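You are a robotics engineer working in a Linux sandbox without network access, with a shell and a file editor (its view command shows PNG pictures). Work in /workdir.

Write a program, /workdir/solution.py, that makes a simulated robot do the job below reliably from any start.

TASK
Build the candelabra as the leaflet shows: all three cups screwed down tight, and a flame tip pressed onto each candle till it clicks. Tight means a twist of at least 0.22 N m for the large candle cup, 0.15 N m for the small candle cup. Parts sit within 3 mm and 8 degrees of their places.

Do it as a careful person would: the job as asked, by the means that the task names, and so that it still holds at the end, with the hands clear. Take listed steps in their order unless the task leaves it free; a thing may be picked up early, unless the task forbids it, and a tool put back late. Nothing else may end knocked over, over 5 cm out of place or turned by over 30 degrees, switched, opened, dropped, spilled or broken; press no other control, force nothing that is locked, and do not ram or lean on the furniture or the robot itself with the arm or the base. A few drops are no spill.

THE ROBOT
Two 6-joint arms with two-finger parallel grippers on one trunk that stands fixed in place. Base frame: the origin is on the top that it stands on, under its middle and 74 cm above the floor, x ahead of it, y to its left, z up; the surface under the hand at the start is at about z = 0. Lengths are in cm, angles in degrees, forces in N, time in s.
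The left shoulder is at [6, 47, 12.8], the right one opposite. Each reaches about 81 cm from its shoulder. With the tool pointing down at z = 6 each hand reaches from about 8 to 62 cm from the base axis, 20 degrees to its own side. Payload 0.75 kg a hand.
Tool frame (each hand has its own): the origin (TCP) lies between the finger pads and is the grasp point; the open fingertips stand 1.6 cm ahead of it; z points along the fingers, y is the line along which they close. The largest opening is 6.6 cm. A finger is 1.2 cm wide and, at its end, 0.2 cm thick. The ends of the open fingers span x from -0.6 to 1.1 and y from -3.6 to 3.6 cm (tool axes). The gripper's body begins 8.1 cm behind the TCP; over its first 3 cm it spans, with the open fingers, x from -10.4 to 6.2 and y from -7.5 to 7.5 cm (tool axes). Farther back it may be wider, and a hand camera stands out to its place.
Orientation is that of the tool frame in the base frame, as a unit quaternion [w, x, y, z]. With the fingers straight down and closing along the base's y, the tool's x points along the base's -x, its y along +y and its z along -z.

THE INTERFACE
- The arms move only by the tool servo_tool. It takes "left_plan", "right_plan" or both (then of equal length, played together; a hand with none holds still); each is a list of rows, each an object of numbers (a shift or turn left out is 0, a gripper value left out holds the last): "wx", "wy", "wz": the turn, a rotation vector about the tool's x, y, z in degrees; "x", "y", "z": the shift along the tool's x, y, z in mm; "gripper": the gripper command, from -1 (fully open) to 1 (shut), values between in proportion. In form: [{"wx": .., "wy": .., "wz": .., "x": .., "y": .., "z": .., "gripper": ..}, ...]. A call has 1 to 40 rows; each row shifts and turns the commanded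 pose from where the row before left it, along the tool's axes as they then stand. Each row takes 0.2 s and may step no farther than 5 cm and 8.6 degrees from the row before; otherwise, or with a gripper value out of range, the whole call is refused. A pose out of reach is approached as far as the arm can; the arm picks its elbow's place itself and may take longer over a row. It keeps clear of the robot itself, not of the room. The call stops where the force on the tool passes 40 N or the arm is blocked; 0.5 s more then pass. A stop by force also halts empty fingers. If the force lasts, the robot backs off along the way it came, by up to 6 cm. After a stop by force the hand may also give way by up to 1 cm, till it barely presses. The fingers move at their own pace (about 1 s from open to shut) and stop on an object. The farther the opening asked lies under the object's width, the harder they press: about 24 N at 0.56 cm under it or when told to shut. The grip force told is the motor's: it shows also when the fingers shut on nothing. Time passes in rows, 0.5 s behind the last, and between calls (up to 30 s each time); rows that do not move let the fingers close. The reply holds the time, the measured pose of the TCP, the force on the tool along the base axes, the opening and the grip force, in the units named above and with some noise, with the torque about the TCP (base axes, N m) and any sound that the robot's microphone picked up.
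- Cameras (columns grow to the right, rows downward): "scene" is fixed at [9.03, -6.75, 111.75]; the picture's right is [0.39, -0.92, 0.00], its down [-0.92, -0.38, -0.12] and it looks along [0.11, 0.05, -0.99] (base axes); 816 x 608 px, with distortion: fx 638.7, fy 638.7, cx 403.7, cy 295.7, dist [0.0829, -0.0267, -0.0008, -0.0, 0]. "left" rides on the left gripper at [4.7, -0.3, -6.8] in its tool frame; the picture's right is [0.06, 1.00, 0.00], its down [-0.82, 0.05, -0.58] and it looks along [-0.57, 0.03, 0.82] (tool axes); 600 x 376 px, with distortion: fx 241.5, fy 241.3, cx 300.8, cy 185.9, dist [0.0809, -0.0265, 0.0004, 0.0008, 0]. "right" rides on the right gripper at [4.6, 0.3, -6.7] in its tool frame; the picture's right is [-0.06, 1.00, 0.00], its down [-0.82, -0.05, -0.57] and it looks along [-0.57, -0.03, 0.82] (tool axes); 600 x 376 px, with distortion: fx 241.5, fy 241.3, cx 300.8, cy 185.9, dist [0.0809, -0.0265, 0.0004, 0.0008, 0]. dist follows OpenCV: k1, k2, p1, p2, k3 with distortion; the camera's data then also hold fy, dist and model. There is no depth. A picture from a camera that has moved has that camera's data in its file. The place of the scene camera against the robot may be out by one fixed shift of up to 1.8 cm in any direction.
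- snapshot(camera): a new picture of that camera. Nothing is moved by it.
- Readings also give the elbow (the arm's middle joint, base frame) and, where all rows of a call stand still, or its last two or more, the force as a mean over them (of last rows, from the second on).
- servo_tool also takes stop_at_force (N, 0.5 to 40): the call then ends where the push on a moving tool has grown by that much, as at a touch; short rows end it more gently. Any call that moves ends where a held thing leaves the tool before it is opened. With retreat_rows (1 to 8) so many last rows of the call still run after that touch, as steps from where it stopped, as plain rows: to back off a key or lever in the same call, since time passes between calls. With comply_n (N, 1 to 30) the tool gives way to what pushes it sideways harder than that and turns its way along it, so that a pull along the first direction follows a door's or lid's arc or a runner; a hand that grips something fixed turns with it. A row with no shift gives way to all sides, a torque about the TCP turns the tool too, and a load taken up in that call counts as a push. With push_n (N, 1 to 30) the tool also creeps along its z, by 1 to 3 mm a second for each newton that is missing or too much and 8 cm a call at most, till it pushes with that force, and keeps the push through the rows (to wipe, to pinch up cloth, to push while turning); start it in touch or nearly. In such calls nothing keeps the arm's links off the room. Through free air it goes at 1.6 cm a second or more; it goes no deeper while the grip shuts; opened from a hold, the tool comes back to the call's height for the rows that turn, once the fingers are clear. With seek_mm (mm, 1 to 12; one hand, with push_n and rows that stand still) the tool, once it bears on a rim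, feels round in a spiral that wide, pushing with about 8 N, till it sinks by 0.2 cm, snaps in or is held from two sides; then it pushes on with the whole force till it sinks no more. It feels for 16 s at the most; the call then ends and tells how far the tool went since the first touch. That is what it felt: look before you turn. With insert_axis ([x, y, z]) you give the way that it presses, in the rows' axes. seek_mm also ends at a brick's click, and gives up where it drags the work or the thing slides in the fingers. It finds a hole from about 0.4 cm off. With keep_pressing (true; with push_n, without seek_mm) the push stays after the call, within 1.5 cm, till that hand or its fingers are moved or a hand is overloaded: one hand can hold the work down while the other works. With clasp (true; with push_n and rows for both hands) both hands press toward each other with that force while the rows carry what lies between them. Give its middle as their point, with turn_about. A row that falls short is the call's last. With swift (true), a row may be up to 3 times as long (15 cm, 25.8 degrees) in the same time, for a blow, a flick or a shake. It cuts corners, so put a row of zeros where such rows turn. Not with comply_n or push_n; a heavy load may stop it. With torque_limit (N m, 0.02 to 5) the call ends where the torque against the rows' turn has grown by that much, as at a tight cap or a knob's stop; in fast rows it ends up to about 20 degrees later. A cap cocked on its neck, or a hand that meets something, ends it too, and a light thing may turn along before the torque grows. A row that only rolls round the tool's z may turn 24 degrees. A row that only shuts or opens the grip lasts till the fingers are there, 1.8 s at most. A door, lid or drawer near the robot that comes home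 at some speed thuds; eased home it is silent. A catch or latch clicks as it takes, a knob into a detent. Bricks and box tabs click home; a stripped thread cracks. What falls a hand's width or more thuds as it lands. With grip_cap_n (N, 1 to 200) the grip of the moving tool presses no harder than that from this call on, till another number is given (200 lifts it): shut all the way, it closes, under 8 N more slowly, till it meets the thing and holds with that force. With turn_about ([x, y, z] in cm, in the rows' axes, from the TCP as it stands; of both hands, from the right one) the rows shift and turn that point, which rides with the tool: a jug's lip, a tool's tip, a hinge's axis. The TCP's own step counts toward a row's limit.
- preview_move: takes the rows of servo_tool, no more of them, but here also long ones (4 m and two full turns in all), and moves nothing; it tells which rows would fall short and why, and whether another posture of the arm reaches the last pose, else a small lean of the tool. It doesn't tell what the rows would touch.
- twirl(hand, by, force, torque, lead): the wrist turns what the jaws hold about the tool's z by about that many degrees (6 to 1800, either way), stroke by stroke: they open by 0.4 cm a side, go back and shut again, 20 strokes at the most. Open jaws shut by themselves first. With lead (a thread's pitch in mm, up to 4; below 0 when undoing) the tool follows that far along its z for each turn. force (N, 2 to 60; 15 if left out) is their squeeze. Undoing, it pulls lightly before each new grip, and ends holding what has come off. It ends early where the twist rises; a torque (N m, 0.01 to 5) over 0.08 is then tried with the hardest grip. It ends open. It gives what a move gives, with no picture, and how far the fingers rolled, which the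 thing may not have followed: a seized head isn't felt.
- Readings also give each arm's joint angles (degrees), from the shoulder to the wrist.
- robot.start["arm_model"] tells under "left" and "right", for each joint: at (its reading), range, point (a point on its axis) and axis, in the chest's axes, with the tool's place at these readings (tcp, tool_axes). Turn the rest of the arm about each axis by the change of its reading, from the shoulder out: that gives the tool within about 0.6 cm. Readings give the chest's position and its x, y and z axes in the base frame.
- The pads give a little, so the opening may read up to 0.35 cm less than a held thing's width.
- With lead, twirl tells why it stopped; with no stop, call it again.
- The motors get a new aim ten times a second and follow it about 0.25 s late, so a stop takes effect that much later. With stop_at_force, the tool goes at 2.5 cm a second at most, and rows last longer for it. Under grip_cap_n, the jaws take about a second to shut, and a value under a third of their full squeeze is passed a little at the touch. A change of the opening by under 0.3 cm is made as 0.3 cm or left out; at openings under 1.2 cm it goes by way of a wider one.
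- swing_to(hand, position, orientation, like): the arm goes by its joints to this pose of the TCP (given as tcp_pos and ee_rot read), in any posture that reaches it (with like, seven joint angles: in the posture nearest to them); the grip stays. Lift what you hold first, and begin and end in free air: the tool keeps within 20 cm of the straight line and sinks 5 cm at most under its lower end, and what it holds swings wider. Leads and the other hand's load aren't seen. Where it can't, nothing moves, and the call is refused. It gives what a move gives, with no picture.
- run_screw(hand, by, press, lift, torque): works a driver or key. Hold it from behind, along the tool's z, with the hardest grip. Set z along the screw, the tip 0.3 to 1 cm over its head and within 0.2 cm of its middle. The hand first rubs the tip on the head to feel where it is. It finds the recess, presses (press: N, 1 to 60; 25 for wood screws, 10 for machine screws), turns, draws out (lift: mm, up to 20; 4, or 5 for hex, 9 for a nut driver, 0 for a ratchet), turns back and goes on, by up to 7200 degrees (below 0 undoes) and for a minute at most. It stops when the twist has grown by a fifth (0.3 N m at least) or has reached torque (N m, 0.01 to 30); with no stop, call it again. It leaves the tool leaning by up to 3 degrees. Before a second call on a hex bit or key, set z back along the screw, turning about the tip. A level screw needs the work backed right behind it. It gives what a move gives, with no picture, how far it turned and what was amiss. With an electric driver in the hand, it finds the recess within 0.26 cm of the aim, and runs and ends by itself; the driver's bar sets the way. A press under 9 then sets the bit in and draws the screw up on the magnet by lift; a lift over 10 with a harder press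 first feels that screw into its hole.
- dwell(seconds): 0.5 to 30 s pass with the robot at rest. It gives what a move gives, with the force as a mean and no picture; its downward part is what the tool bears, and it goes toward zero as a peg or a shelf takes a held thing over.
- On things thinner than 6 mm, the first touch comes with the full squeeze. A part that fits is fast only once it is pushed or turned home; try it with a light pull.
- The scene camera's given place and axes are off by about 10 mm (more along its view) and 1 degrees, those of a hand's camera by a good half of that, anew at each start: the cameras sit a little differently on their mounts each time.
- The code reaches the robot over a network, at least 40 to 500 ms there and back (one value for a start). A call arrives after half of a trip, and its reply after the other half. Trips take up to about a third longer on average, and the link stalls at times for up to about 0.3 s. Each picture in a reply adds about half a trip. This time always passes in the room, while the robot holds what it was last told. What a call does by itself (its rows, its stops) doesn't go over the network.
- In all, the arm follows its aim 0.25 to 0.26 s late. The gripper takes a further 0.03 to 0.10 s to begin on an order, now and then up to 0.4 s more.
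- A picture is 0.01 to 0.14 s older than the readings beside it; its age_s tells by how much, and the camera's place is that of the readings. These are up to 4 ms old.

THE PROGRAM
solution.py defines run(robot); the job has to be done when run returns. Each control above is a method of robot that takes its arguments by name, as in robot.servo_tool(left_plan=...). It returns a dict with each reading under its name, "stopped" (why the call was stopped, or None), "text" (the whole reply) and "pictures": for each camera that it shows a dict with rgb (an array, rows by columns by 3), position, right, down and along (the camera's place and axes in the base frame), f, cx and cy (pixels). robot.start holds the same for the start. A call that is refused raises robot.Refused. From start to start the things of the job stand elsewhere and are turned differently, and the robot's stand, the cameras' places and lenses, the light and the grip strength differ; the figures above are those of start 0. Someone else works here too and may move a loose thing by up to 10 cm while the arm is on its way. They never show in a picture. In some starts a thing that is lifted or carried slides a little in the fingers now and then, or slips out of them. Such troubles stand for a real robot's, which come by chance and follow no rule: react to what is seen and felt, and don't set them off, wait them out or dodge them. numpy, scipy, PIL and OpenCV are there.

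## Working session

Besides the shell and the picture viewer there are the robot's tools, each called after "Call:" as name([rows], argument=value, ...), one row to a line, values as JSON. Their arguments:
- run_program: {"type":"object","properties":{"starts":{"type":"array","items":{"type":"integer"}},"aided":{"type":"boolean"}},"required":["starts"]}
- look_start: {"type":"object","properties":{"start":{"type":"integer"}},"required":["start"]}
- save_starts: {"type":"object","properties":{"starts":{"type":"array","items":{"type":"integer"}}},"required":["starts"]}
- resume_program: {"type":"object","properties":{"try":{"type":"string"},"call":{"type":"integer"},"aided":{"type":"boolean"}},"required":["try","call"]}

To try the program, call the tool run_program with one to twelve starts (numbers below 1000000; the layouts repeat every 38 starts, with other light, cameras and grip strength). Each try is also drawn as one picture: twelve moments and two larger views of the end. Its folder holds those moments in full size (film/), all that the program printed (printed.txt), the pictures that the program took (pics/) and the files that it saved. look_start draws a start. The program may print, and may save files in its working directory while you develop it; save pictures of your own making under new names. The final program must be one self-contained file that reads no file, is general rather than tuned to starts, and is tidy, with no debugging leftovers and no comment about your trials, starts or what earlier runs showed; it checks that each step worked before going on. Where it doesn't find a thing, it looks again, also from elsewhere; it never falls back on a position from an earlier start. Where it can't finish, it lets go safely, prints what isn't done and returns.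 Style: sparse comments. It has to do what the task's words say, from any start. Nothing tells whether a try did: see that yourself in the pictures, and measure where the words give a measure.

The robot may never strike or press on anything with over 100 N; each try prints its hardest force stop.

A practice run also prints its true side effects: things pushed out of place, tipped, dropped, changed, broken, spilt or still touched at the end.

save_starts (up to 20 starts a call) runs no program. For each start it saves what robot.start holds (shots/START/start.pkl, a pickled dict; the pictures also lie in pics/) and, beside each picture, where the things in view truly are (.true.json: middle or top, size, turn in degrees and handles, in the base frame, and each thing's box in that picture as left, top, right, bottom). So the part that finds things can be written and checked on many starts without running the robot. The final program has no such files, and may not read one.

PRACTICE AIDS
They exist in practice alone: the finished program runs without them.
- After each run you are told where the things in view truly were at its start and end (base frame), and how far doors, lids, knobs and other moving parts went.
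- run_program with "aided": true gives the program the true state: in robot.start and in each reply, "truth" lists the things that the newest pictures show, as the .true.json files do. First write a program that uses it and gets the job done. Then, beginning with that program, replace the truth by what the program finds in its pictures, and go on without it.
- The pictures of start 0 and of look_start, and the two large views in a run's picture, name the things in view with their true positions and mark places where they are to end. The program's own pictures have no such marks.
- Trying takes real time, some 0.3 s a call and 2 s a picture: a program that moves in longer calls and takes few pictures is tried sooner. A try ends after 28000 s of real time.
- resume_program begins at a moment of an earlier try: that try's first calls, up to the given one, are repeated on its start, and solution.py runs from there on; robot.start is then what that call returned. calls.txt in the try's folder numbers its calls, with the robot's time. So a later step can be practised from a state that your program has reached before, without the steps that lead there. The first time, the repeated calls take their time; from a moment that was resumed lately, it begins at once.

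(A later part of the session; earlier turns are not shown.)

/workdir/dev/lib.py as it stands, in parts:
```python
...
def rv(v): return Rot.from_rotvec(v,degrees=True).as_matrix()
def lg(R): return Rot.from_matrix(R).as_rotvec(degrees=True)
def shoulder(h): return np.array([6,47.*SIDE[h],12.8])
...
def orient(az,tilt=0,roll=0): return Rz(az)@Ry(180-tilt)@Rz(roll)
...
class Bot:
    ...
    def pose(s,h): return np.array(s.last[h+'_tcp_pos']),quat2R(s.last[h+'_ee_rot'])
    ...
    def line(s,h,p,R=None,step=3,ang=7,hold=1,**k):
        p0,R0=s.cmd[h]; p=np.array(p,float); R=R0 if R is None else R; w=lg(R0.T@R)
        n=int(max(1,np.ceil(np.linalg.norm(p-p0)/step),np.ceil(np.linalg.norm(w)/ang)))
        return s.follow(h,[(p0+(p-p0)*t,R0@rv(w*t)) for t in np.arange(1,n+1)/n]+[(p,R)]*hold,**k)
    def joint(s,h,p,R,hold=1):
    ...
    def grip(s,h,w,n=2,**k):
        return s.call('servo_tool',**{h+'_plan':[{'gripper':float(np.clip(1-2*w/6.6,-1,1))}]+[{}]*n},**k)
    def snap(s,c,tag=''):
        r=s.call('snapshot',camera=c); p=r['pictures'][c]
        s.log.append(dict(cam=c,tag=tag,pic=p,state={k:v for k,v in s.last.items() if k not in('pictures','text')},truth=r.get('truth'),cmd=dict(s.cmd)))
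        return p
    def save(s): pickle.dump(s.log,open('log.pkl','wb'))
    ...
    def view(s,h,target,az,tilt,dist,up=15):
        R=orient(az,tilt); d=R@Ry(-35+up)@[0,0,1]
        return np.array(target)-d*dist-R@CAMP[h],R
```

```bash
cd /workdir; cat > dev/sheet.py <<'EOF'
import sys,pickle,cv2,numpy as np
def sheet(ims,cols,out='/workdir/v/a.png'):
    h=max(i.shape[0] for i in ims);w=max(i.shape[1] for i in ims)
    ims=[cv2.copyMakeBorder(i,0,h-i.shape[0],0,w-i.shape[1],0) for i in ims]
    ims=ims+[np.zeros_like(ims[0])]*(-len(ims)%cols)
    cv2.imwrite(out,np.vstack([np.hstack(ims[i:i+cols]) for i in range(0,len(ims),cols)]))
def lab(im,t):
    im=np.ascontiguousarray(im); cv2.putText(im,str(t),(3,16),0,0.55,(0,0,0),3); cv2.putText(im,str(t),(3,16),0,0.55,(255,255,255),1); return im
EOF
python3 -c "
import sys; sys.path.insert(0,'dev')
from sheet import *
L=pickle.load(open('runs/005_start1/log.pkl','rb'))
ims=[lab(cv2.resize(l['pic']['rgb'][40:230,190:410,::-1],None,fx=1.8,fy=1.8,interpolation=cv2.INTER_CUBIC),f'{i} '+l['tag']) for i,l in enumerate(L) if l['tag'] not in('leaflet','')]
sheet(ims[:14],5); sheet(ims[14:],5,'v/b.png')
l=[l for l in L if l['tag']=='leaflet'][0]
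cv2.imwrite('v/c.png',cv2.resize(l['pic']['rgb'][::-1,::-1,::-1],None,fx=2.5,fy=2.5,interpolation=cv2.INTER_CUBIC))
print(L[3]['truth'])
"
```

```text
[{'name': 'candelabra foot', 'centre': [20.3, 17.1, 9.9], 'size': [12.0, 12.0, 19.7], 'yaw': -38.0, 'tilt': 0, 'foot_top_z': [0.0, 19.7]}, {'name': 'vase column', 'centre': [34.8, 6.8, 2.4], 'size': [3.8, 3.8, 4.8], 'yaw': 163.0, 'tilt': 0, 'foot_top_z': [0.0, 4.8]}, {'name': 'column bead', 'centre': [37.4, -5.3, 1.0], 'size': [3.2, 3.2, 2.0], 'yaw': 92.0, 'tilt': 0, 'foot_top_z': [0.0, 2.0]}, {'name': 'arm hub', 'centre': [26.3, 30.7, 1.4], 'size': [5.4, 5.4, 2.8], 'yaw': -95.0, 'tilt': 0, 'foot_top_z': [0.0, 2.8]}, {'name': 'upper column', 'centre': [28.1, -6.1, 2.8], 'size': [2.2, 2.2, 5.6], 'yaw': 28.0, 'tilt': 0, 'foot_top_z': [0.0, 5.6]}, {'name': 'large drip pan', 'centre': [33.5, -27.4, 2.6], 'size': [5.8, 5.8, 1.1], 'yaw': -99.0, 'tilt': 0, 'foot_top_z': [2.0, 3.1]}, {'name': 'candle arm', 'centre': [47.7, 21.1, 0.7], 'size': [7.7, 1.8, 6.6], 'yaw': -92.0, 'tilt': 90, 'foot_top_z': [-0.5, 1.9]}, {'name': 'small drip pan', 'centre': [32.2, -35.8, 2.6], 'size': [4.6, 4.6, 1.1], 'yaw': -99.0, 'tilt': 0, 'foot_top_z': [2.0, 3.1]}, {'name': 'candle arm', 'centre': [31.4, 38.8, 0.7], 'size': [7.7, 1.8, 6.6], 'yaw': -126.0, 'tilt': 90, 'foot_top_z': [-0.5, 1.9]}, {'name': 'small drip pan', 'centre': [34.9, -19.0, 2.6], 'size': [4.6, 4.6, 1.1], 'yaw': -99.0, 'tilt': 0, 'foot_top_z': [2.0, 3.1]}, {'name': 'battery candle', 'centre': [20.8, -45.3, 3.4], 'size': [2.0, 2.0, 6.8], 'yaw': -49.0, 'tilt': 0, 'foot_top_z': [0.0, 6.8]}, {'name': 'battery candle', 'centre': [18.9, -4.0, 3.4], 'size': [2.0, 2.0, 6.8], 'yaw': 133.0, 'tilt': 0, 'foot_top_z': [0.0, 6.8]}, {'name': 'battery candle', 'centre': [43.8, -9.8, 3.4], 'size':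 [2.0, 2.0, 6.8], 'yaw': -94.0, 'tilt': 0, 'foot_top_z': [0.0, 6.8]}, {'name': 'large candle cup', 'centre': [18.6, 34.3, 1.7], 'size': [3.5, 3.5, 3.4], 'yaw': -178.0, 'tilt': 0, 'foot_top_z': [0.0, 3.4]}, {'name': 'small candle cup', 'centre': [16.4, -36.4, 1.7], 'size': [2.9, 2.9, 3.4], 'yaw': -132.0, 'tilt': 0, 'foot_top_z': [0.0, 3.4]}, {'name': 'small candle cup', 'centre': [40.1, -48.6, 1.7], 'size': [2.9, 2.9, 3.4], 'yaw': 87.0, 'tilt': 0, 'foot_top_z': [0.0, 3.4]}]
```

View /workdir/v/a.png

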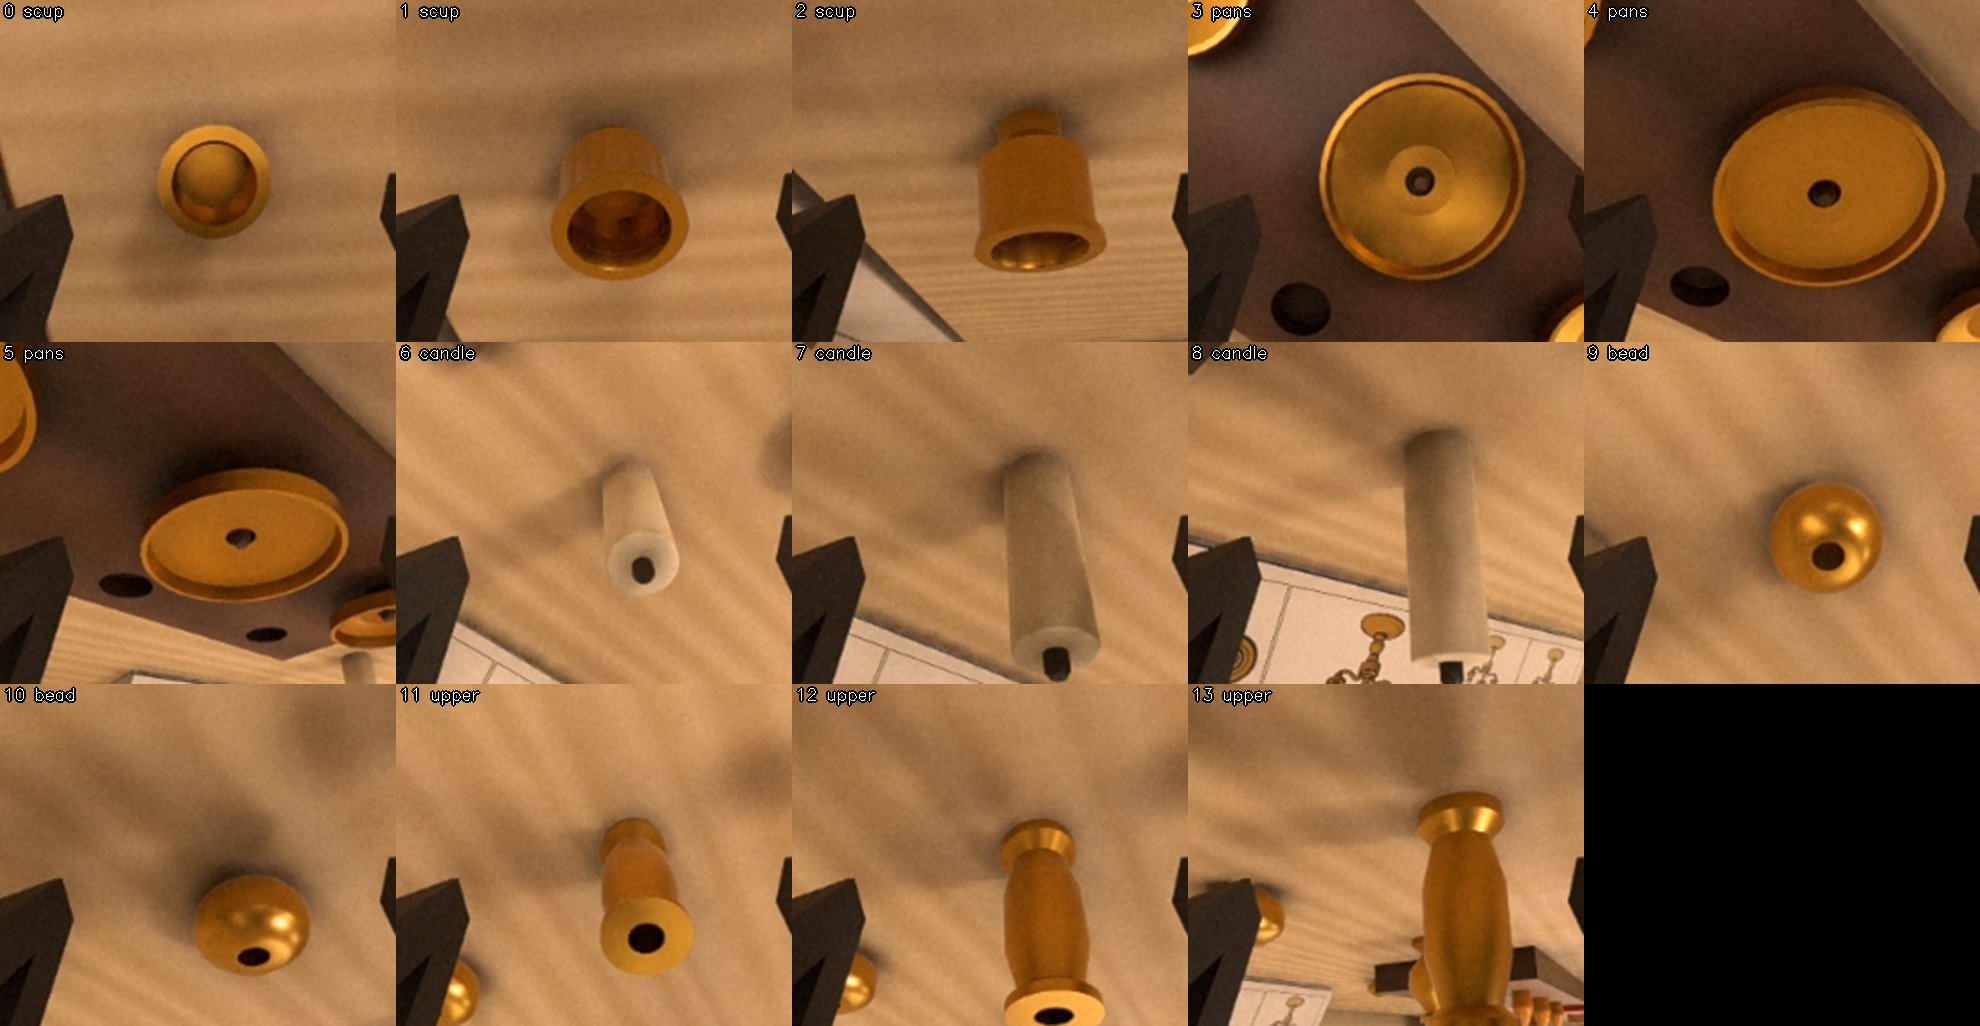

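View /workdir/v/b.png

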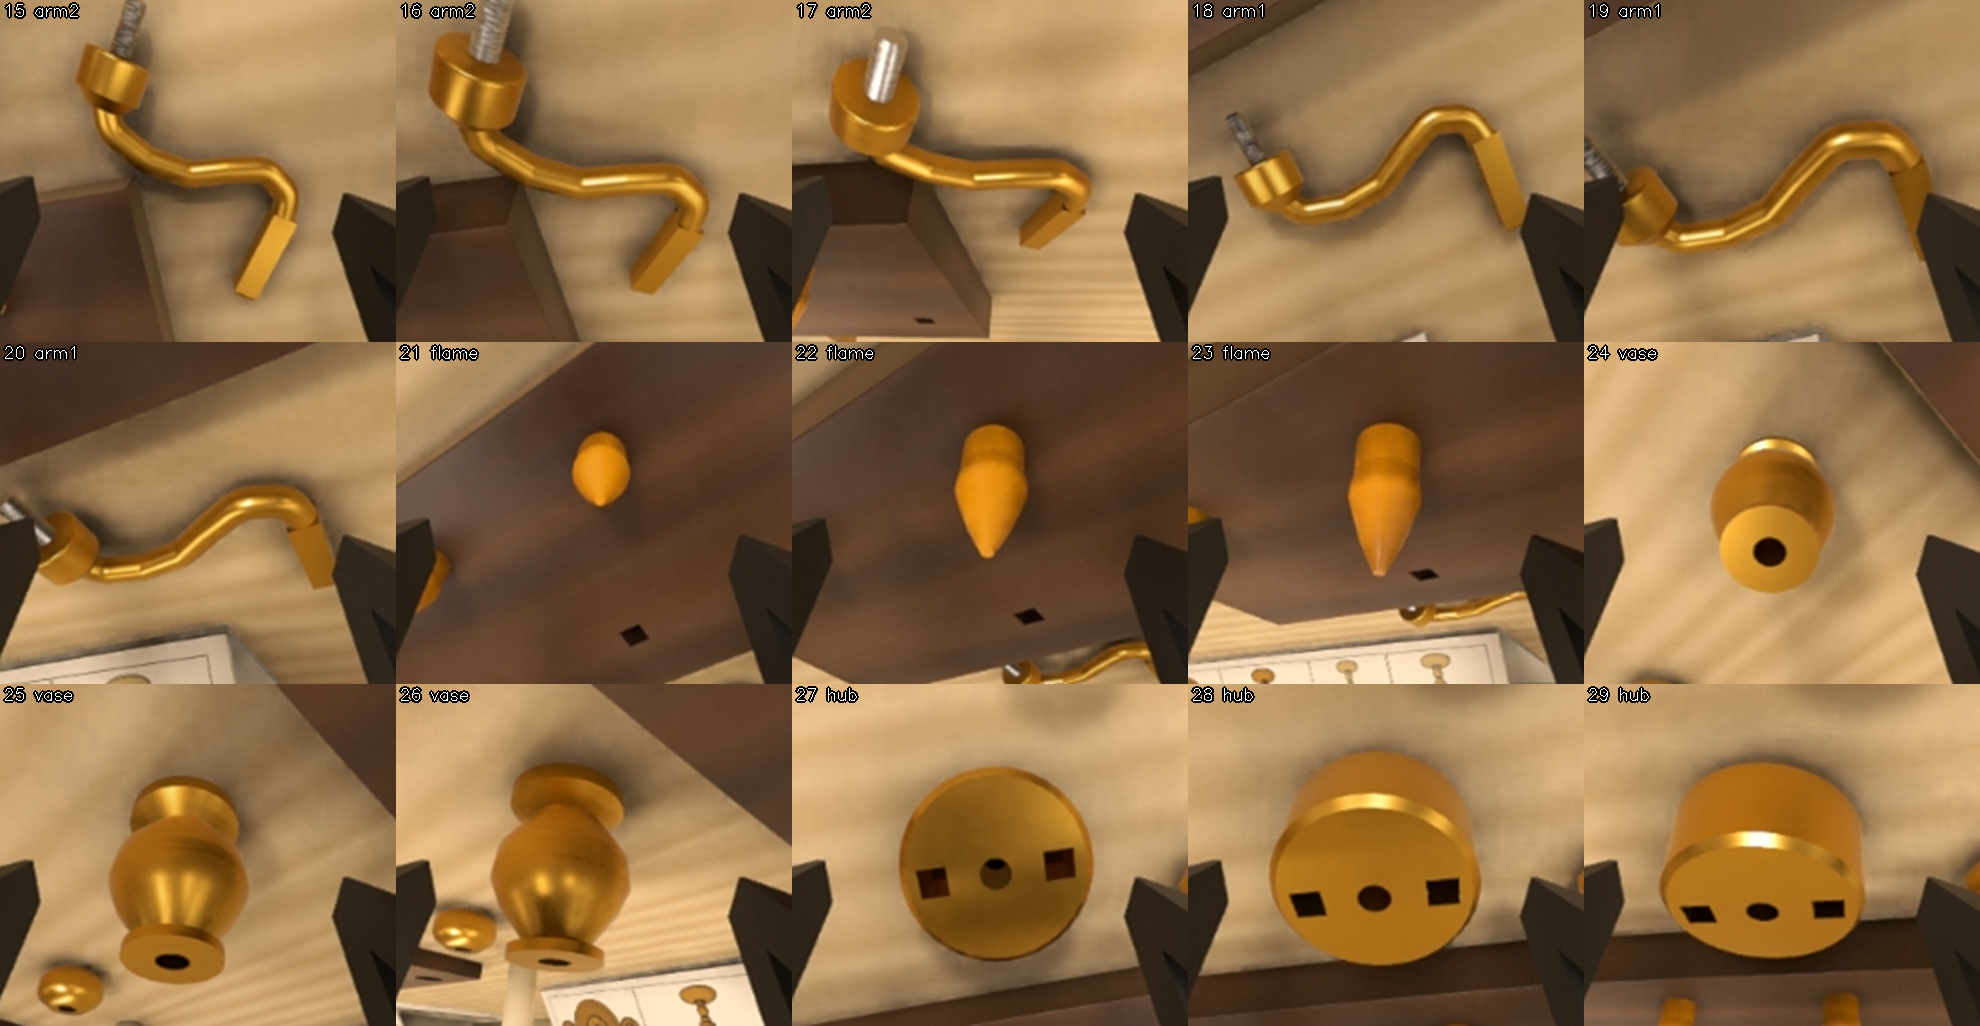

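```bash
cd /workdir
cat > dev/vis.py <<'EOF'
import numpy as np, cv2
from lib import *
def unit(v): return v/np.maximum(np.linalg.norm(v,axis=-1,keepdims=True),1e-12)
class View:
    def __init__(s,pic):
        s.rgb=pic['rgb']; s.p=np.array(pic['position'],float)
        u,_,vt=np.linalg.svd(np.column_stack([pic['right'],pic['down'],pic['along']])); s.R=u@vt
        s.f=np.array([pic['f'],pic.get('fy',pic['f'])]); s.c=np.array([pic['cx'],pic['cy']]); s.d=np.array(pic.get('dist',np.zeros(5)),float)
        s.img=cv2.GaussianBlur(s.rgb.astype(np.float32),(0,0),0.6)
    def project(s,P):
        Q=(P-s.p)@s.R; z=np.maximum(Q[...,2],1e-3); x,y=Q[...,0]/z,Q[...,1]/z
        r2=np.minimum(x*x+y*y,2.6); k1,k2,p1,p2,k3=s.d; k=1+r2*(k1+r2*(k2+r2*k3))
        return np.stack([x*k+2*p1*x*y+p2*(r2+2*x*x),y*k+p1*(r2+2*y*y)+2*p2*x*y],-1)*s.f+s.c
    def ray(s,uv):
        K=np.array([[s.f[0],0,s.c[0]],[0,s.f[1],s.c[1]],[0,0,1]])
        uv=np.asarray(uv,float)
        n=cv2.undistortPointsIter(uv.reshape(-1,1,2),K,s.d,None,None,(3,20,1e-7)).reshape(uv.shape)
        return unit(np.concatenate([n,np.ones(uv.shape[:-1]+(1,))],-1))@s.R.T
    def sample(s,uv):
        uv=uv.astype(np.float32)
        return cv2.remap(s.img,uv[...,0],uv[...,1],cv2.INTER_CUBIC,borderMode=cv2.BORDER_REPLICATE)
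class Lathe:
    def __init__(s,prof,at=(0,0,0)):
        s.prof=np.array(prof,float); s.at=np.array(at,float)
        s.z0=s.prof[:,1].min()-.1; s.size=np.array([s.prof[:,0].max()+.1,s.prof[:,1].max()+.1-s.z0])
        s.mask=np.zeros((int(s.size[1]*100)+2,int(s.size[0]*100)+2),np.uint8)
        cv2.fillPoly(s.mask,[np.round((s.prof-[0,s.z0])*1600).astype(np.int32)],1,shift=4)
        s.mask=cv2.erode(s.mask,np.ones((5,5),np.uint8))
    def inside(s,P):
        P=P-s.at
        i=np.clip(((P[...,2]-s.z0)*100+.5).astype(int),0,len(s.mask)-1); j=np.minimum((np.hypot(P[...,0],P[...,1])*100+.5).astype(int),s.mask.shape[1]-1)
        return s.mask[i,j]>0
    def edges(s,eye,step):
        eye=eye-s.at; A=s.prof; B=np.roll(A,-1,0); T=unit(B-A); N=np.column_stack([T[:,1],-T[:,0]])
        rho,phi=np.hypot(eye[0],eye[1]),np.arctan2(eye[1],eye[0]); out=[]
        for i,(a,b,t,n) in enumerate(zip(A,B,T,N)):
            m=N[i-1]; turn=m[0]*n[1]-m[1]*n[0]
            if a[0]>.01:
                th=np.linspace(0,2*np.pi,max(12,int(2*np.pi*a[0]/step)),endpoint=False); c,sn=np.cos(th),np.sin(th)
                g=rho*np.cos(th-phi)-a[0]; f0=m[0]*g+m[1]*(eye[2]-a[1])>0; f1=n[0]*g+n[1]*(eye[2]-a[1])>0
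                rim=(f0!=f1)&(turn>0); k=rim|(f0&f1&(m@n<.8)); o=unit(m+n)
                out.append(np.column_stack([a[0]*c,a[0]*sn,0*c+a[1],-sn,c,0*c,o[0]*c,o[0]*sn,0*c+o[1],rim,0*c+i])[k])
            if n[0]>.01 and max(a[0],b[0])>.01:
                c=(n[0]*a[0]-n[1]*(eye[2]-a[1]))/(n[0]*max(rho,1e-6))
                if abs(c)<1:
                    k=max(1,int(np.linalg.norm(b-a)/step)); u=(np.arange(k)+.5)/k; q=a+(b-a)*u[:,None]
                    for th in (phi+np.arccos(c),phi-np.arccos(c)):
                        c_,sn=np.cos(th),np.sin(th)
                        out.append(np.column_stack([q[:,0]*c_,q[:,0]*sn,q[:,1],np.tile([t[0]*c_,t[0]*sn,t[1],n[0]*c_,n[0]*sn,n[1],1],(k,1)),i+u]))
        E=np.vstack(out); E[:,:3]+=s.at; return E
def visible(model,E,eye,reach=8):
    d=unit(eye-E[:,:3]); t=np.r_[np.arange(.06,1,.06),np.arange(1,reach,.12)]
    return E[~model.inside(E[:,None,:3]+d[:,None]*t[:,None]).any(1)]
def outline(view,model,p,R,px=2.5):
    eye=(view.p-p)@R; step=px*np.linalg.norm(eye)/view.f[0]
    E=visible(model,model.edges(eye,step),eye)
    P=E[:,:3]@R.T+p; uv=view.project(P); t=unit(view.project(P+E[:,3:6]@R.T*.01)-uv); n=np.column_stack([t[:,1],-t[:,0]])
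    n*=np.where(np.sum(n*(view.project(P+E[:,6:9]@R.T*.01)-uv),1)<0,-1,1)[:,None]
    h,w=view.rgb.shape[:2]; k=(uv[:,0]>2)&(uv[:,0]<w-3)&(uv[:,1]>2)&(uv[:,1]<h-3)&((P-view.p)@view.R[:,2]>1)
    return P[k],uv[k],n[k],E[k]
def measure(view,uv,n,reach):
    t=np.arange(-reach-1,reach+1.01,.5)
    S=view.sample(uv[:,None]+n[:,None]*t[:,None])
    G=np.linalg.norm((S[:,2:]-S[:,:-2])*[.7,.8,1.3],axis=2); t=t[1:-1]
    pk=np.zeros_like(G); pk[:,1:-1]=(G[:,1:-1]>=G[:,2:])&(G[:,1:-1]>G[:,:-2])
    sc=pk*np.minimum(G,30)*np.exp(-.5*(t/reach*1.5)**2); j=np.clip(sc.argmax(1),1,len(t)-2); i=np.arange(len(j))
    a,b,c=G[i,j-1],G[i,j],G[i,j+1]
    return t[j]+.25*(a-c)/np.minimum(a-2*b+c,-1e-6)*pk[i,j],np.clip((b-3)/10,0,1)*pk[i,j]
def grad(view,P,n):
    uv=view.project(P); return np.column_stack([np.sum(n*(view.project(P+e*.01)-uv),1)*100 for e in np.eye(3)])
def fit(view,model,p,R,sched=(10,8,6,4,3,2,2,1.5,1.5),sp=3,sr=5,pivot=(0,0,0)):
    p=np.array(p,float); p0,R0=p.copy(),R
    W=np.diag(1/np.r_[np.ones(3)*sp,np.radians(np.ones(3)*sr)]**2)
    for reach in sched:
        P,uv,n,E=outline(view,model,p,R); r,w=measure(view,uv,n,reach); g=grad(view,P,n)
        J=np.hstack([g,np.cross(P-p,g)]); d=np.zeros(6); prior=np.r_[p0-p,np.radians(lg(R0@R.T))]
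        for k in range(4):
            u=w/(1+((r-J@d)/(reach*.3))**2)**(1 if k else 0.5)/(reach*.6)**2
            H=J.T@(J*u[:,None])+W; d=np.linalg.solve(H,J.T@(u*r)+W@prior)
        p=p+d[:3]; R=rv(np.degrees(d[3:]))@R
    return p,R,np.mean(w*(abs(r-J@d)<.7)),np.linalg.inv(H)
def draw(view,items,k=5,box=None,pad=15):
    U=[outline(view,m,p,R)[1] for m,p,R in items]; A=np.vstack(U); h,w=view.rgb.shape[:2]
    x0,y0,x1,y1=box or (int(max(0,A[:,0].min()-pad)),int(max(0,A[:,1].min()-pad)),int(min(w,A[:,0].max()+pad)),int(min(h,A[:,1].max()+pad)))
    im=cv2.resize(view.rgb[y0:y1,x0:x1,::-1],None,fx=k,fy=k,interpolation=cv2.INTER_CUBIC)
    for u,c in zip(U,[(255,0,0),(0,255,0),(255,0,255),(255,255,0),(0,0,255)]*9):
        for x,y in ((u-[x0,y0]+.5)*k-.5): cv2.circle(im,(int(round(x)),int(round(y))),1 if k>2 else 0,c,-1)
    return im
EOF
cat > dev/models.py <<'EOF'
from vis import *
B=.42
PROF={
'vase':[(B,0),(1.5,0),(1.5,.4),(.8,.9),(1.7,1.8),(1.9,2.4),(1.7,3.1),(.9,4.2),(1.2,4.5),(1.2,4.8),(B,4.8)],
'bead':[(B,0),(.9,0),(1.4,.4),(1.6,1),(1.4,1.6),(.9,2),(B,2)],
'hub':[(B,0),(2.5,0),(2.7,.2),(2.7,2.6),(2.5,2.8),(B,2.8)],
'upper':[(B,0),(1.1,0),(1.1,.3),(.7,.8),(1.1,2.2),(1.05,3.4),(.7,4.9),(1.1,5.3),(1.1,5.6),(B,5.6)],
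'lpan':[(B,0),(1,0),(2.9,.4),(2.9,1.1),(2.7,1.1),(2.7,.6),(B,.4)],
'scup':[(.3,0),(.7,0),(.7,1),(1.3,1.2),(1.3,3.1),(1.45,3.3),(1.45,3.4),(1.08,3.4),(1.08,1.5),(0,1.5),(0,1),(.3,1)],
'candle':[(0,0),(1,0),(1,6),(.25,6),(.25,6.8),(0,6.8)],
'flame':[(0,0),(.65,0),(.65,1),(.75,1.6),(.1,3),(0,3)],
}
EOF
cat > dev/t1.py <<'EOF'
from models import *; from sheet import *
L=pickle.load(open('/workdir/runs/005_start1/log.pkl','rb'))
pos={'scup':[40.1,-48.6,0],'pans':[33.5,-27.4,2],'candle':[43.8,-9.8,0],'bead':[37.4,-5.3,0],'upper':[28.1,-6.1,0],'flame':[34,24,2.2],'vase':[34.8,6.8,0],'hub':[26.3,30.7,0]}
ims=[]
for i,l in enumerate(L):
    t=l['tag']
    if t not in pos: continue
    v=View(l['pic']); m=Lathe(PROF['lpan' if t=='pans' else t]); p0=np.array(pos[t])
    best=None
    for dx in (-1,0,1):
      for dy in (-1,0,1):
        r=fit(v,m,p0+v.R@[dx*.7,dy*.7,0],np.eye(3),sr=3)
        if best is None or r[2]>best[2]: best=r
    p,R,q,C=best
    print(i,t,(p-p0).round(2),R[:2,2].round(3)*57.3,round(q,2))
    im=draw(v,[(m,p,R)],k=3,pad=6); ims.append(lab(im[::-1,::-1],i))
sheet(ims,6)
EOF
cd dev; time python3 t1.py
```

```text
0 scup [0.03 0.23 0.72] [ 0.8022 -0.0573] 0.88
1 scup [-0.04  0.41  0.53] [-1.4325  1.4898] 0.7
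2 scup [-0.3   0.79  0.4 ] [1.4325 0.8595] 0.58
3 pans [0.05 0.37 0.49] [1.0887 2.3493] 0.69
4 pans [-0.12  0.52  0.46] [-0.8022  0.2292] 0.55
5 pans [-0.35  0.7   0.46] [-0.573  -0.0573] 0.67
6 candle [-0.11  0.46  0.61] [-0.9741  0.4584] 0.72
7 candle [-0.37  0.61  0.67] [-0.3438  0.4011] 0.71
8 candle [-0.68  0.89  0.48] [3.438  3.2088] 0.56
9 bead [-0.24  0.6   0.69] [-2.292 -1.719] 0.7
10 bead [-0.61  0.49  0.79] [ 0.1719 -0.2292] 0.62
11 upper [-0.23  0.47  0.73] [-0.8022  0.    ] 0.72
12 upper [-0.47  0.61  0.72] [-0.6876 -0.7449] 0.71
13 upper [-0.95  0.85  0.61] [ 3.3807 -2.6358] 0.39
21 flame [-0.44  1.16 -0.17] [-0.4011 -0.7449] 0.76
22 flame [-0.73  1.08  0.2 ] [-2.6931  0.5157] 0.7
23 flame [-0.84  0.82 -0.01] [-3.8964  1.5471] 0.73
24 vase [0.27 0.17 0.  ] [-3.7245  1.3179] 0.56
25 vase [-0.27  0.15 -0.26] [-1.3179 -0.5157] 0.61
26 vase [-0.45 -0.15 -0.41] [-0.9741 -0.6303] 0.6
27 hub [ 0.17  0.29 -0.34] [ 0.0573 -0.9168] 0.87
28 hub [ 0.34  0.06 -0.32] [-1.0887 -1.146 ] 0.85
29 hub [ 0.54 -0.17 -0.24] [-1.6044 -1.3179] 0.71
real	0m5.828s
user	0m5.752s
sys	0m0.177s
```

View /workdir/v/a.png

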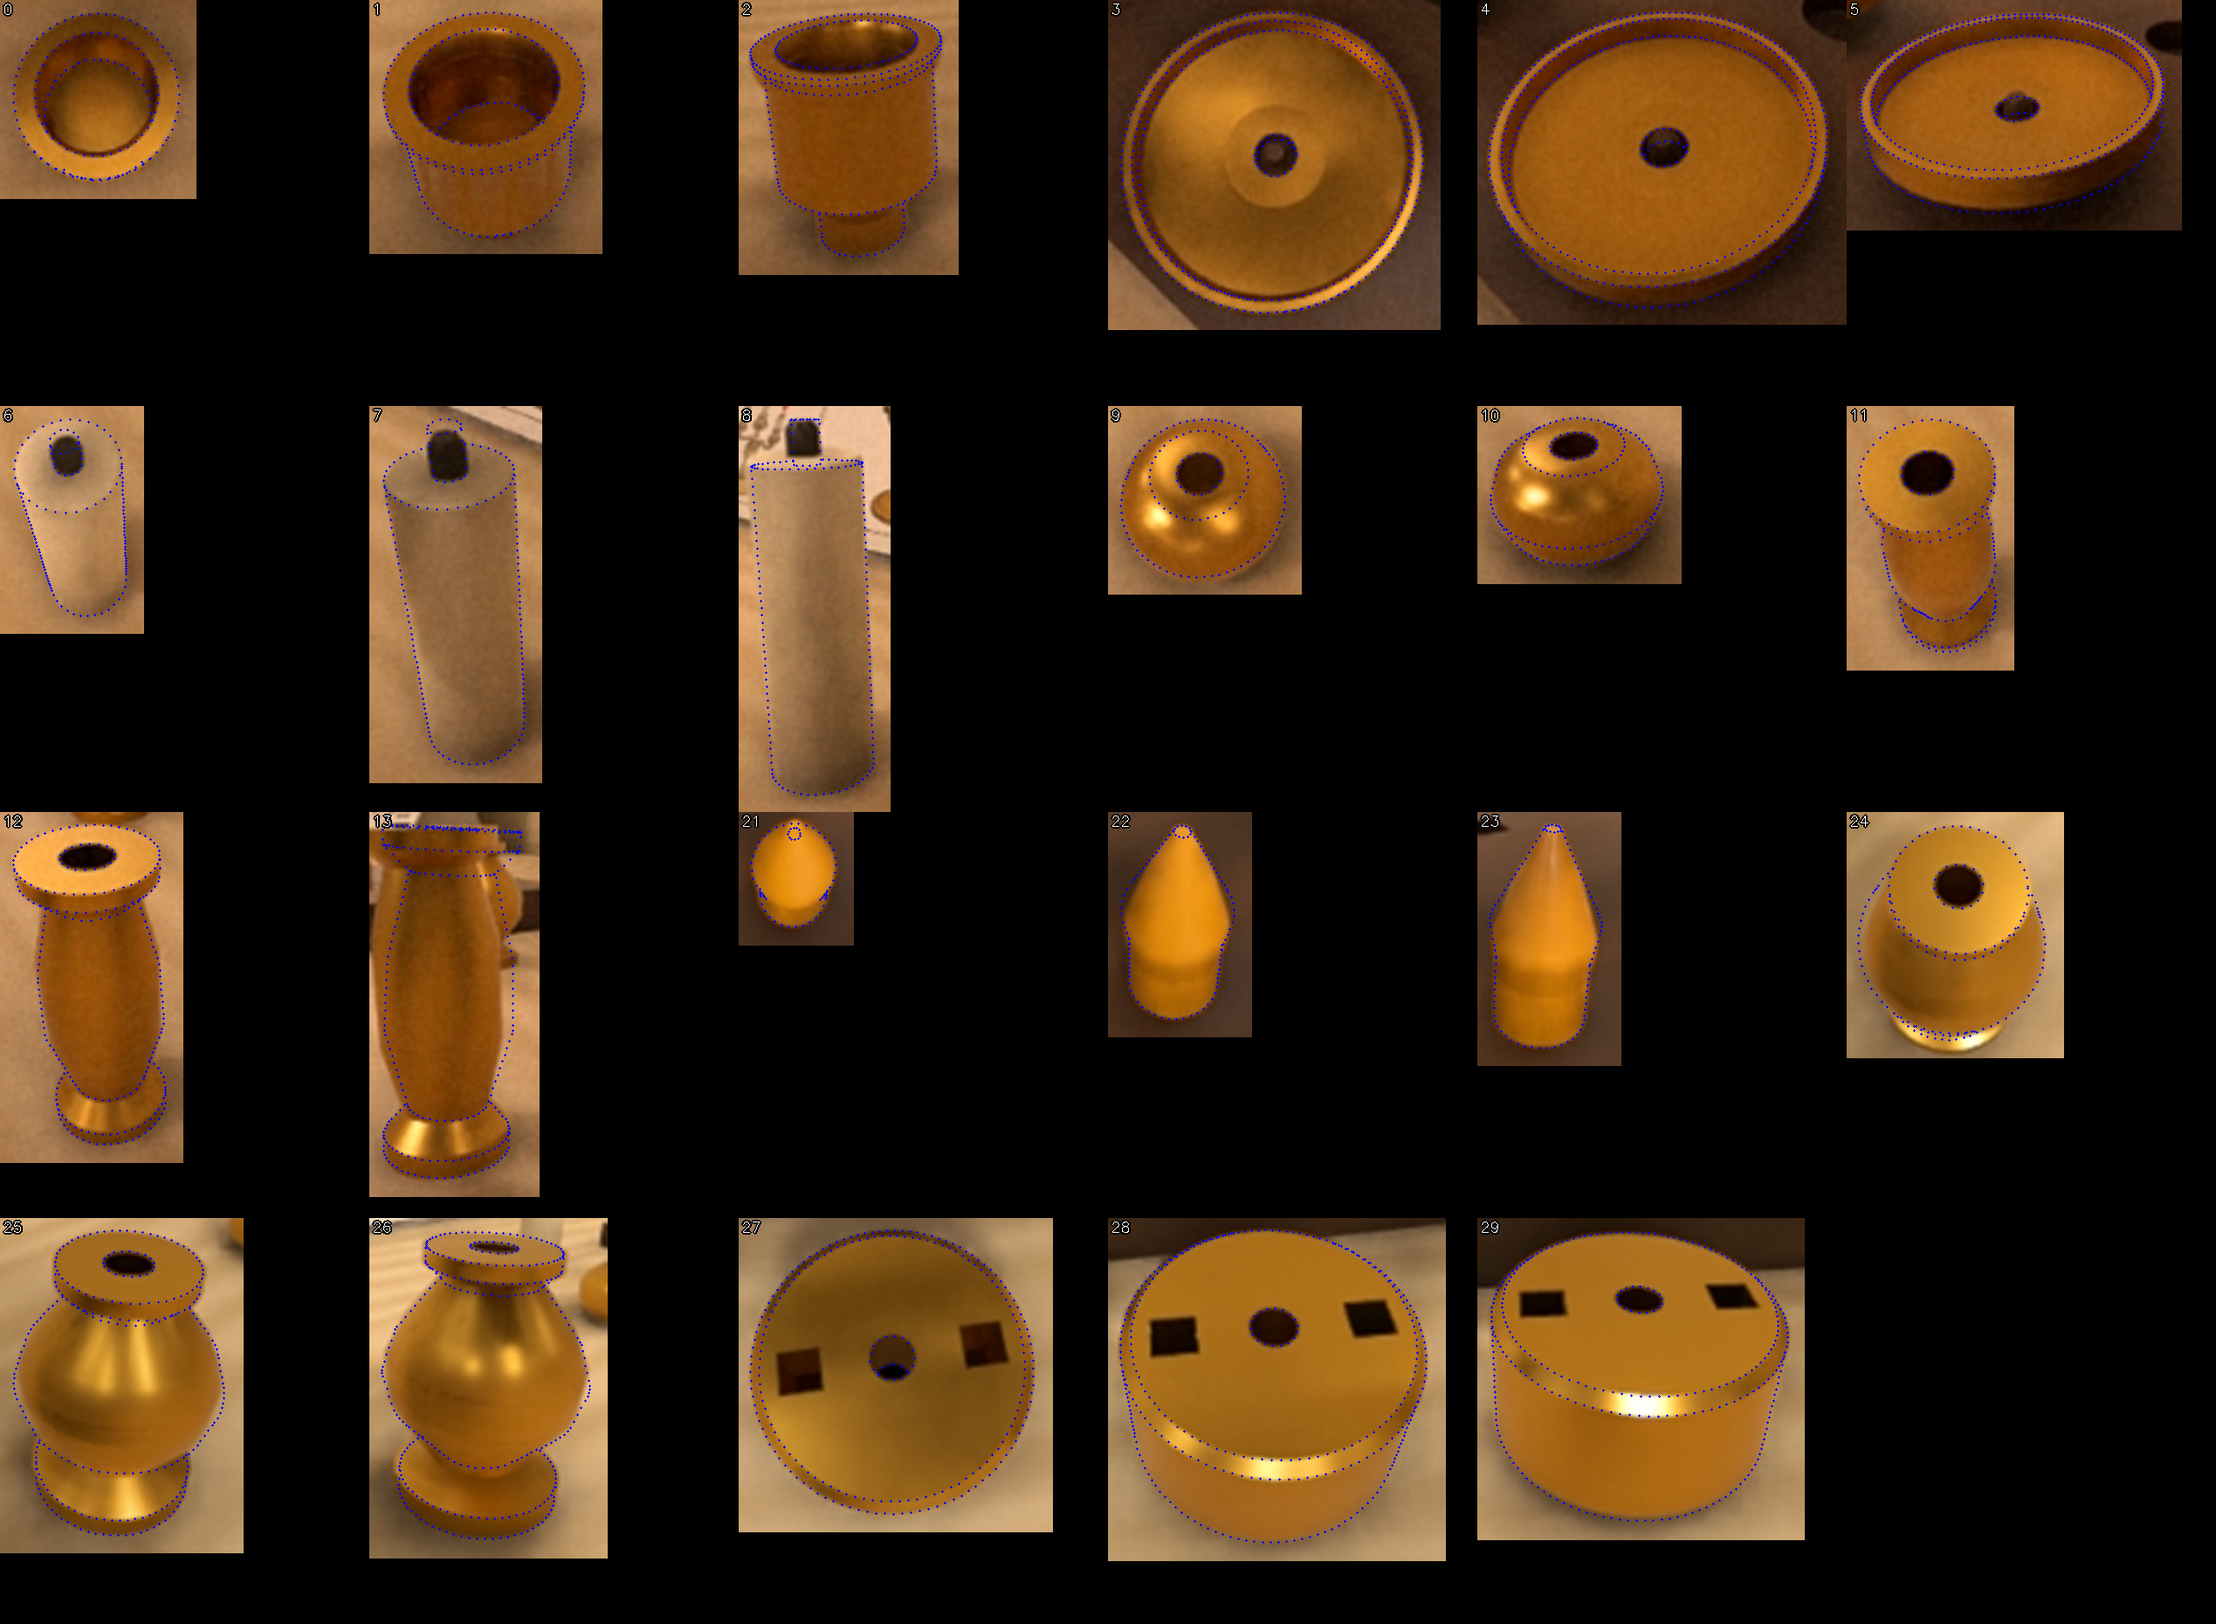

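```bash
cd /workdir; cat > solution.py <<'EOF'
import sys,time; sys.path.insert(0,'/workdir/dev')
from models import *
def run(robot):
    t0=time.time(); print('t0',time.strftime('%X'))
    b=Bot(robot); rng=np.random.default_rng(0)
    def az(h,p): d=np.array(p)-shoulder(h); return np.degrees(np.arctan2(d[1],d[0]))
    for h in SIDE:
        b.line(h,b.cmd[h][0]+[0,0,1.5]); b.joint(h,[28,40*SIDE[h],24],orient(-15*SIDE[h]))
    h='right'
    T=[t for t in b.truth if t['name']=='battery candle']
    def free(t): return min(np.hypot(*(np.array(u['centre'][:2])-t['centre'][:2]))-u['size'][0]/2-(10 if 'foot' in u['name'] else 0) for u in b.truth if u is not t)
    t=max([t for t in T if t['centre'][1]<-15],key=free); c=np.array([*t['centre'][:2],0]); a=az(h,c); idx=b.truth.index(t)
    b.line('left',[22,27,16],orient(-40,-20)); 
    for w in (6.6,4.4,2.2,0): b.grip('left',w); b.snap('left','fing')
    b.grip('left',6.6); b.joint('left',[28,45,24],orient(0))
    b.joint(h,c+[0,0,14]-Rz(a)@[3,0,0],orient(a))
    for w in (0,2.2,4.4,6.6): b.grip(h,w); b.snap(h,'fing')
    b.line(h,c+[0,0,10],hold=2)
    m=Lathe(PROF['candle']); v=View(b.snap(h,'candle'))
    p,R,q,C=max((fit(v,m,c+v.R@[dx*.7,dy*.7,0],np.eye(3),sr=3) for dx in (-1,0,1) for dy in (-1,0,1)),key=lambda r:r[2])
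    print(p-c,q)
    b.line(h,p+R@[0,0,4]-(b.pose(h)[0]-b.cmd[h][0]),hold=2); b.snap(h,'pre'); b.grip(h,0); b.snap(h,'held')
    b.line(h,b.cmd[h][0]+[0,0,14])
    D=[]
    def rec(tag):
        D.append(dict(tag=tag,q=b.q(h),pose=b.pose(h),cmd=b.cmd[h],t=b.truth[idx],F=b.last[h+'_force'],T=b.last[h+'_wrist_torque'],w=b.last[h+'_gripper_width']))
    b.joint(h,[28,-42,24],orient(15),hold=2); rec('a')
    n=0
    while n<30:
        r=rng.uniform(25,52); a=rng.uniform(0,25); p=shoulder(h)+Rz(a)@[r,0,0]; p[2]=rng.uniform(20,28)
        R=orient(a+rng.uniform(-30,30),rng.uniform(-10,60),rng.uniform(-90,90))
        qq=ik(h,p,R)
        if not ok(qq,8) or qq[4]<20 or p[1]>-24: continue
        b.joint(h,p,R,hold=3); n+=1; rec('r')
    b.joint(h,[35,-35,20],orient(20),hold=3); rec('s0')
    for ax in range(3):
        for d in [.05]*6+[-.05]*10+[.2,.2,-.2,-.2,.2]:
            b.line(h,b.cmd[h][0]+np.eye(3)[ax]*d,hold=1); rec('s%d'%ax)
    b.snap(h,'held2')
    pickle.dump(D,open('D.pkl','wb')); b.save(); print('t1',time.strftime('%X'),time.time()-t0)
EOF
```

```text
(no output)
```

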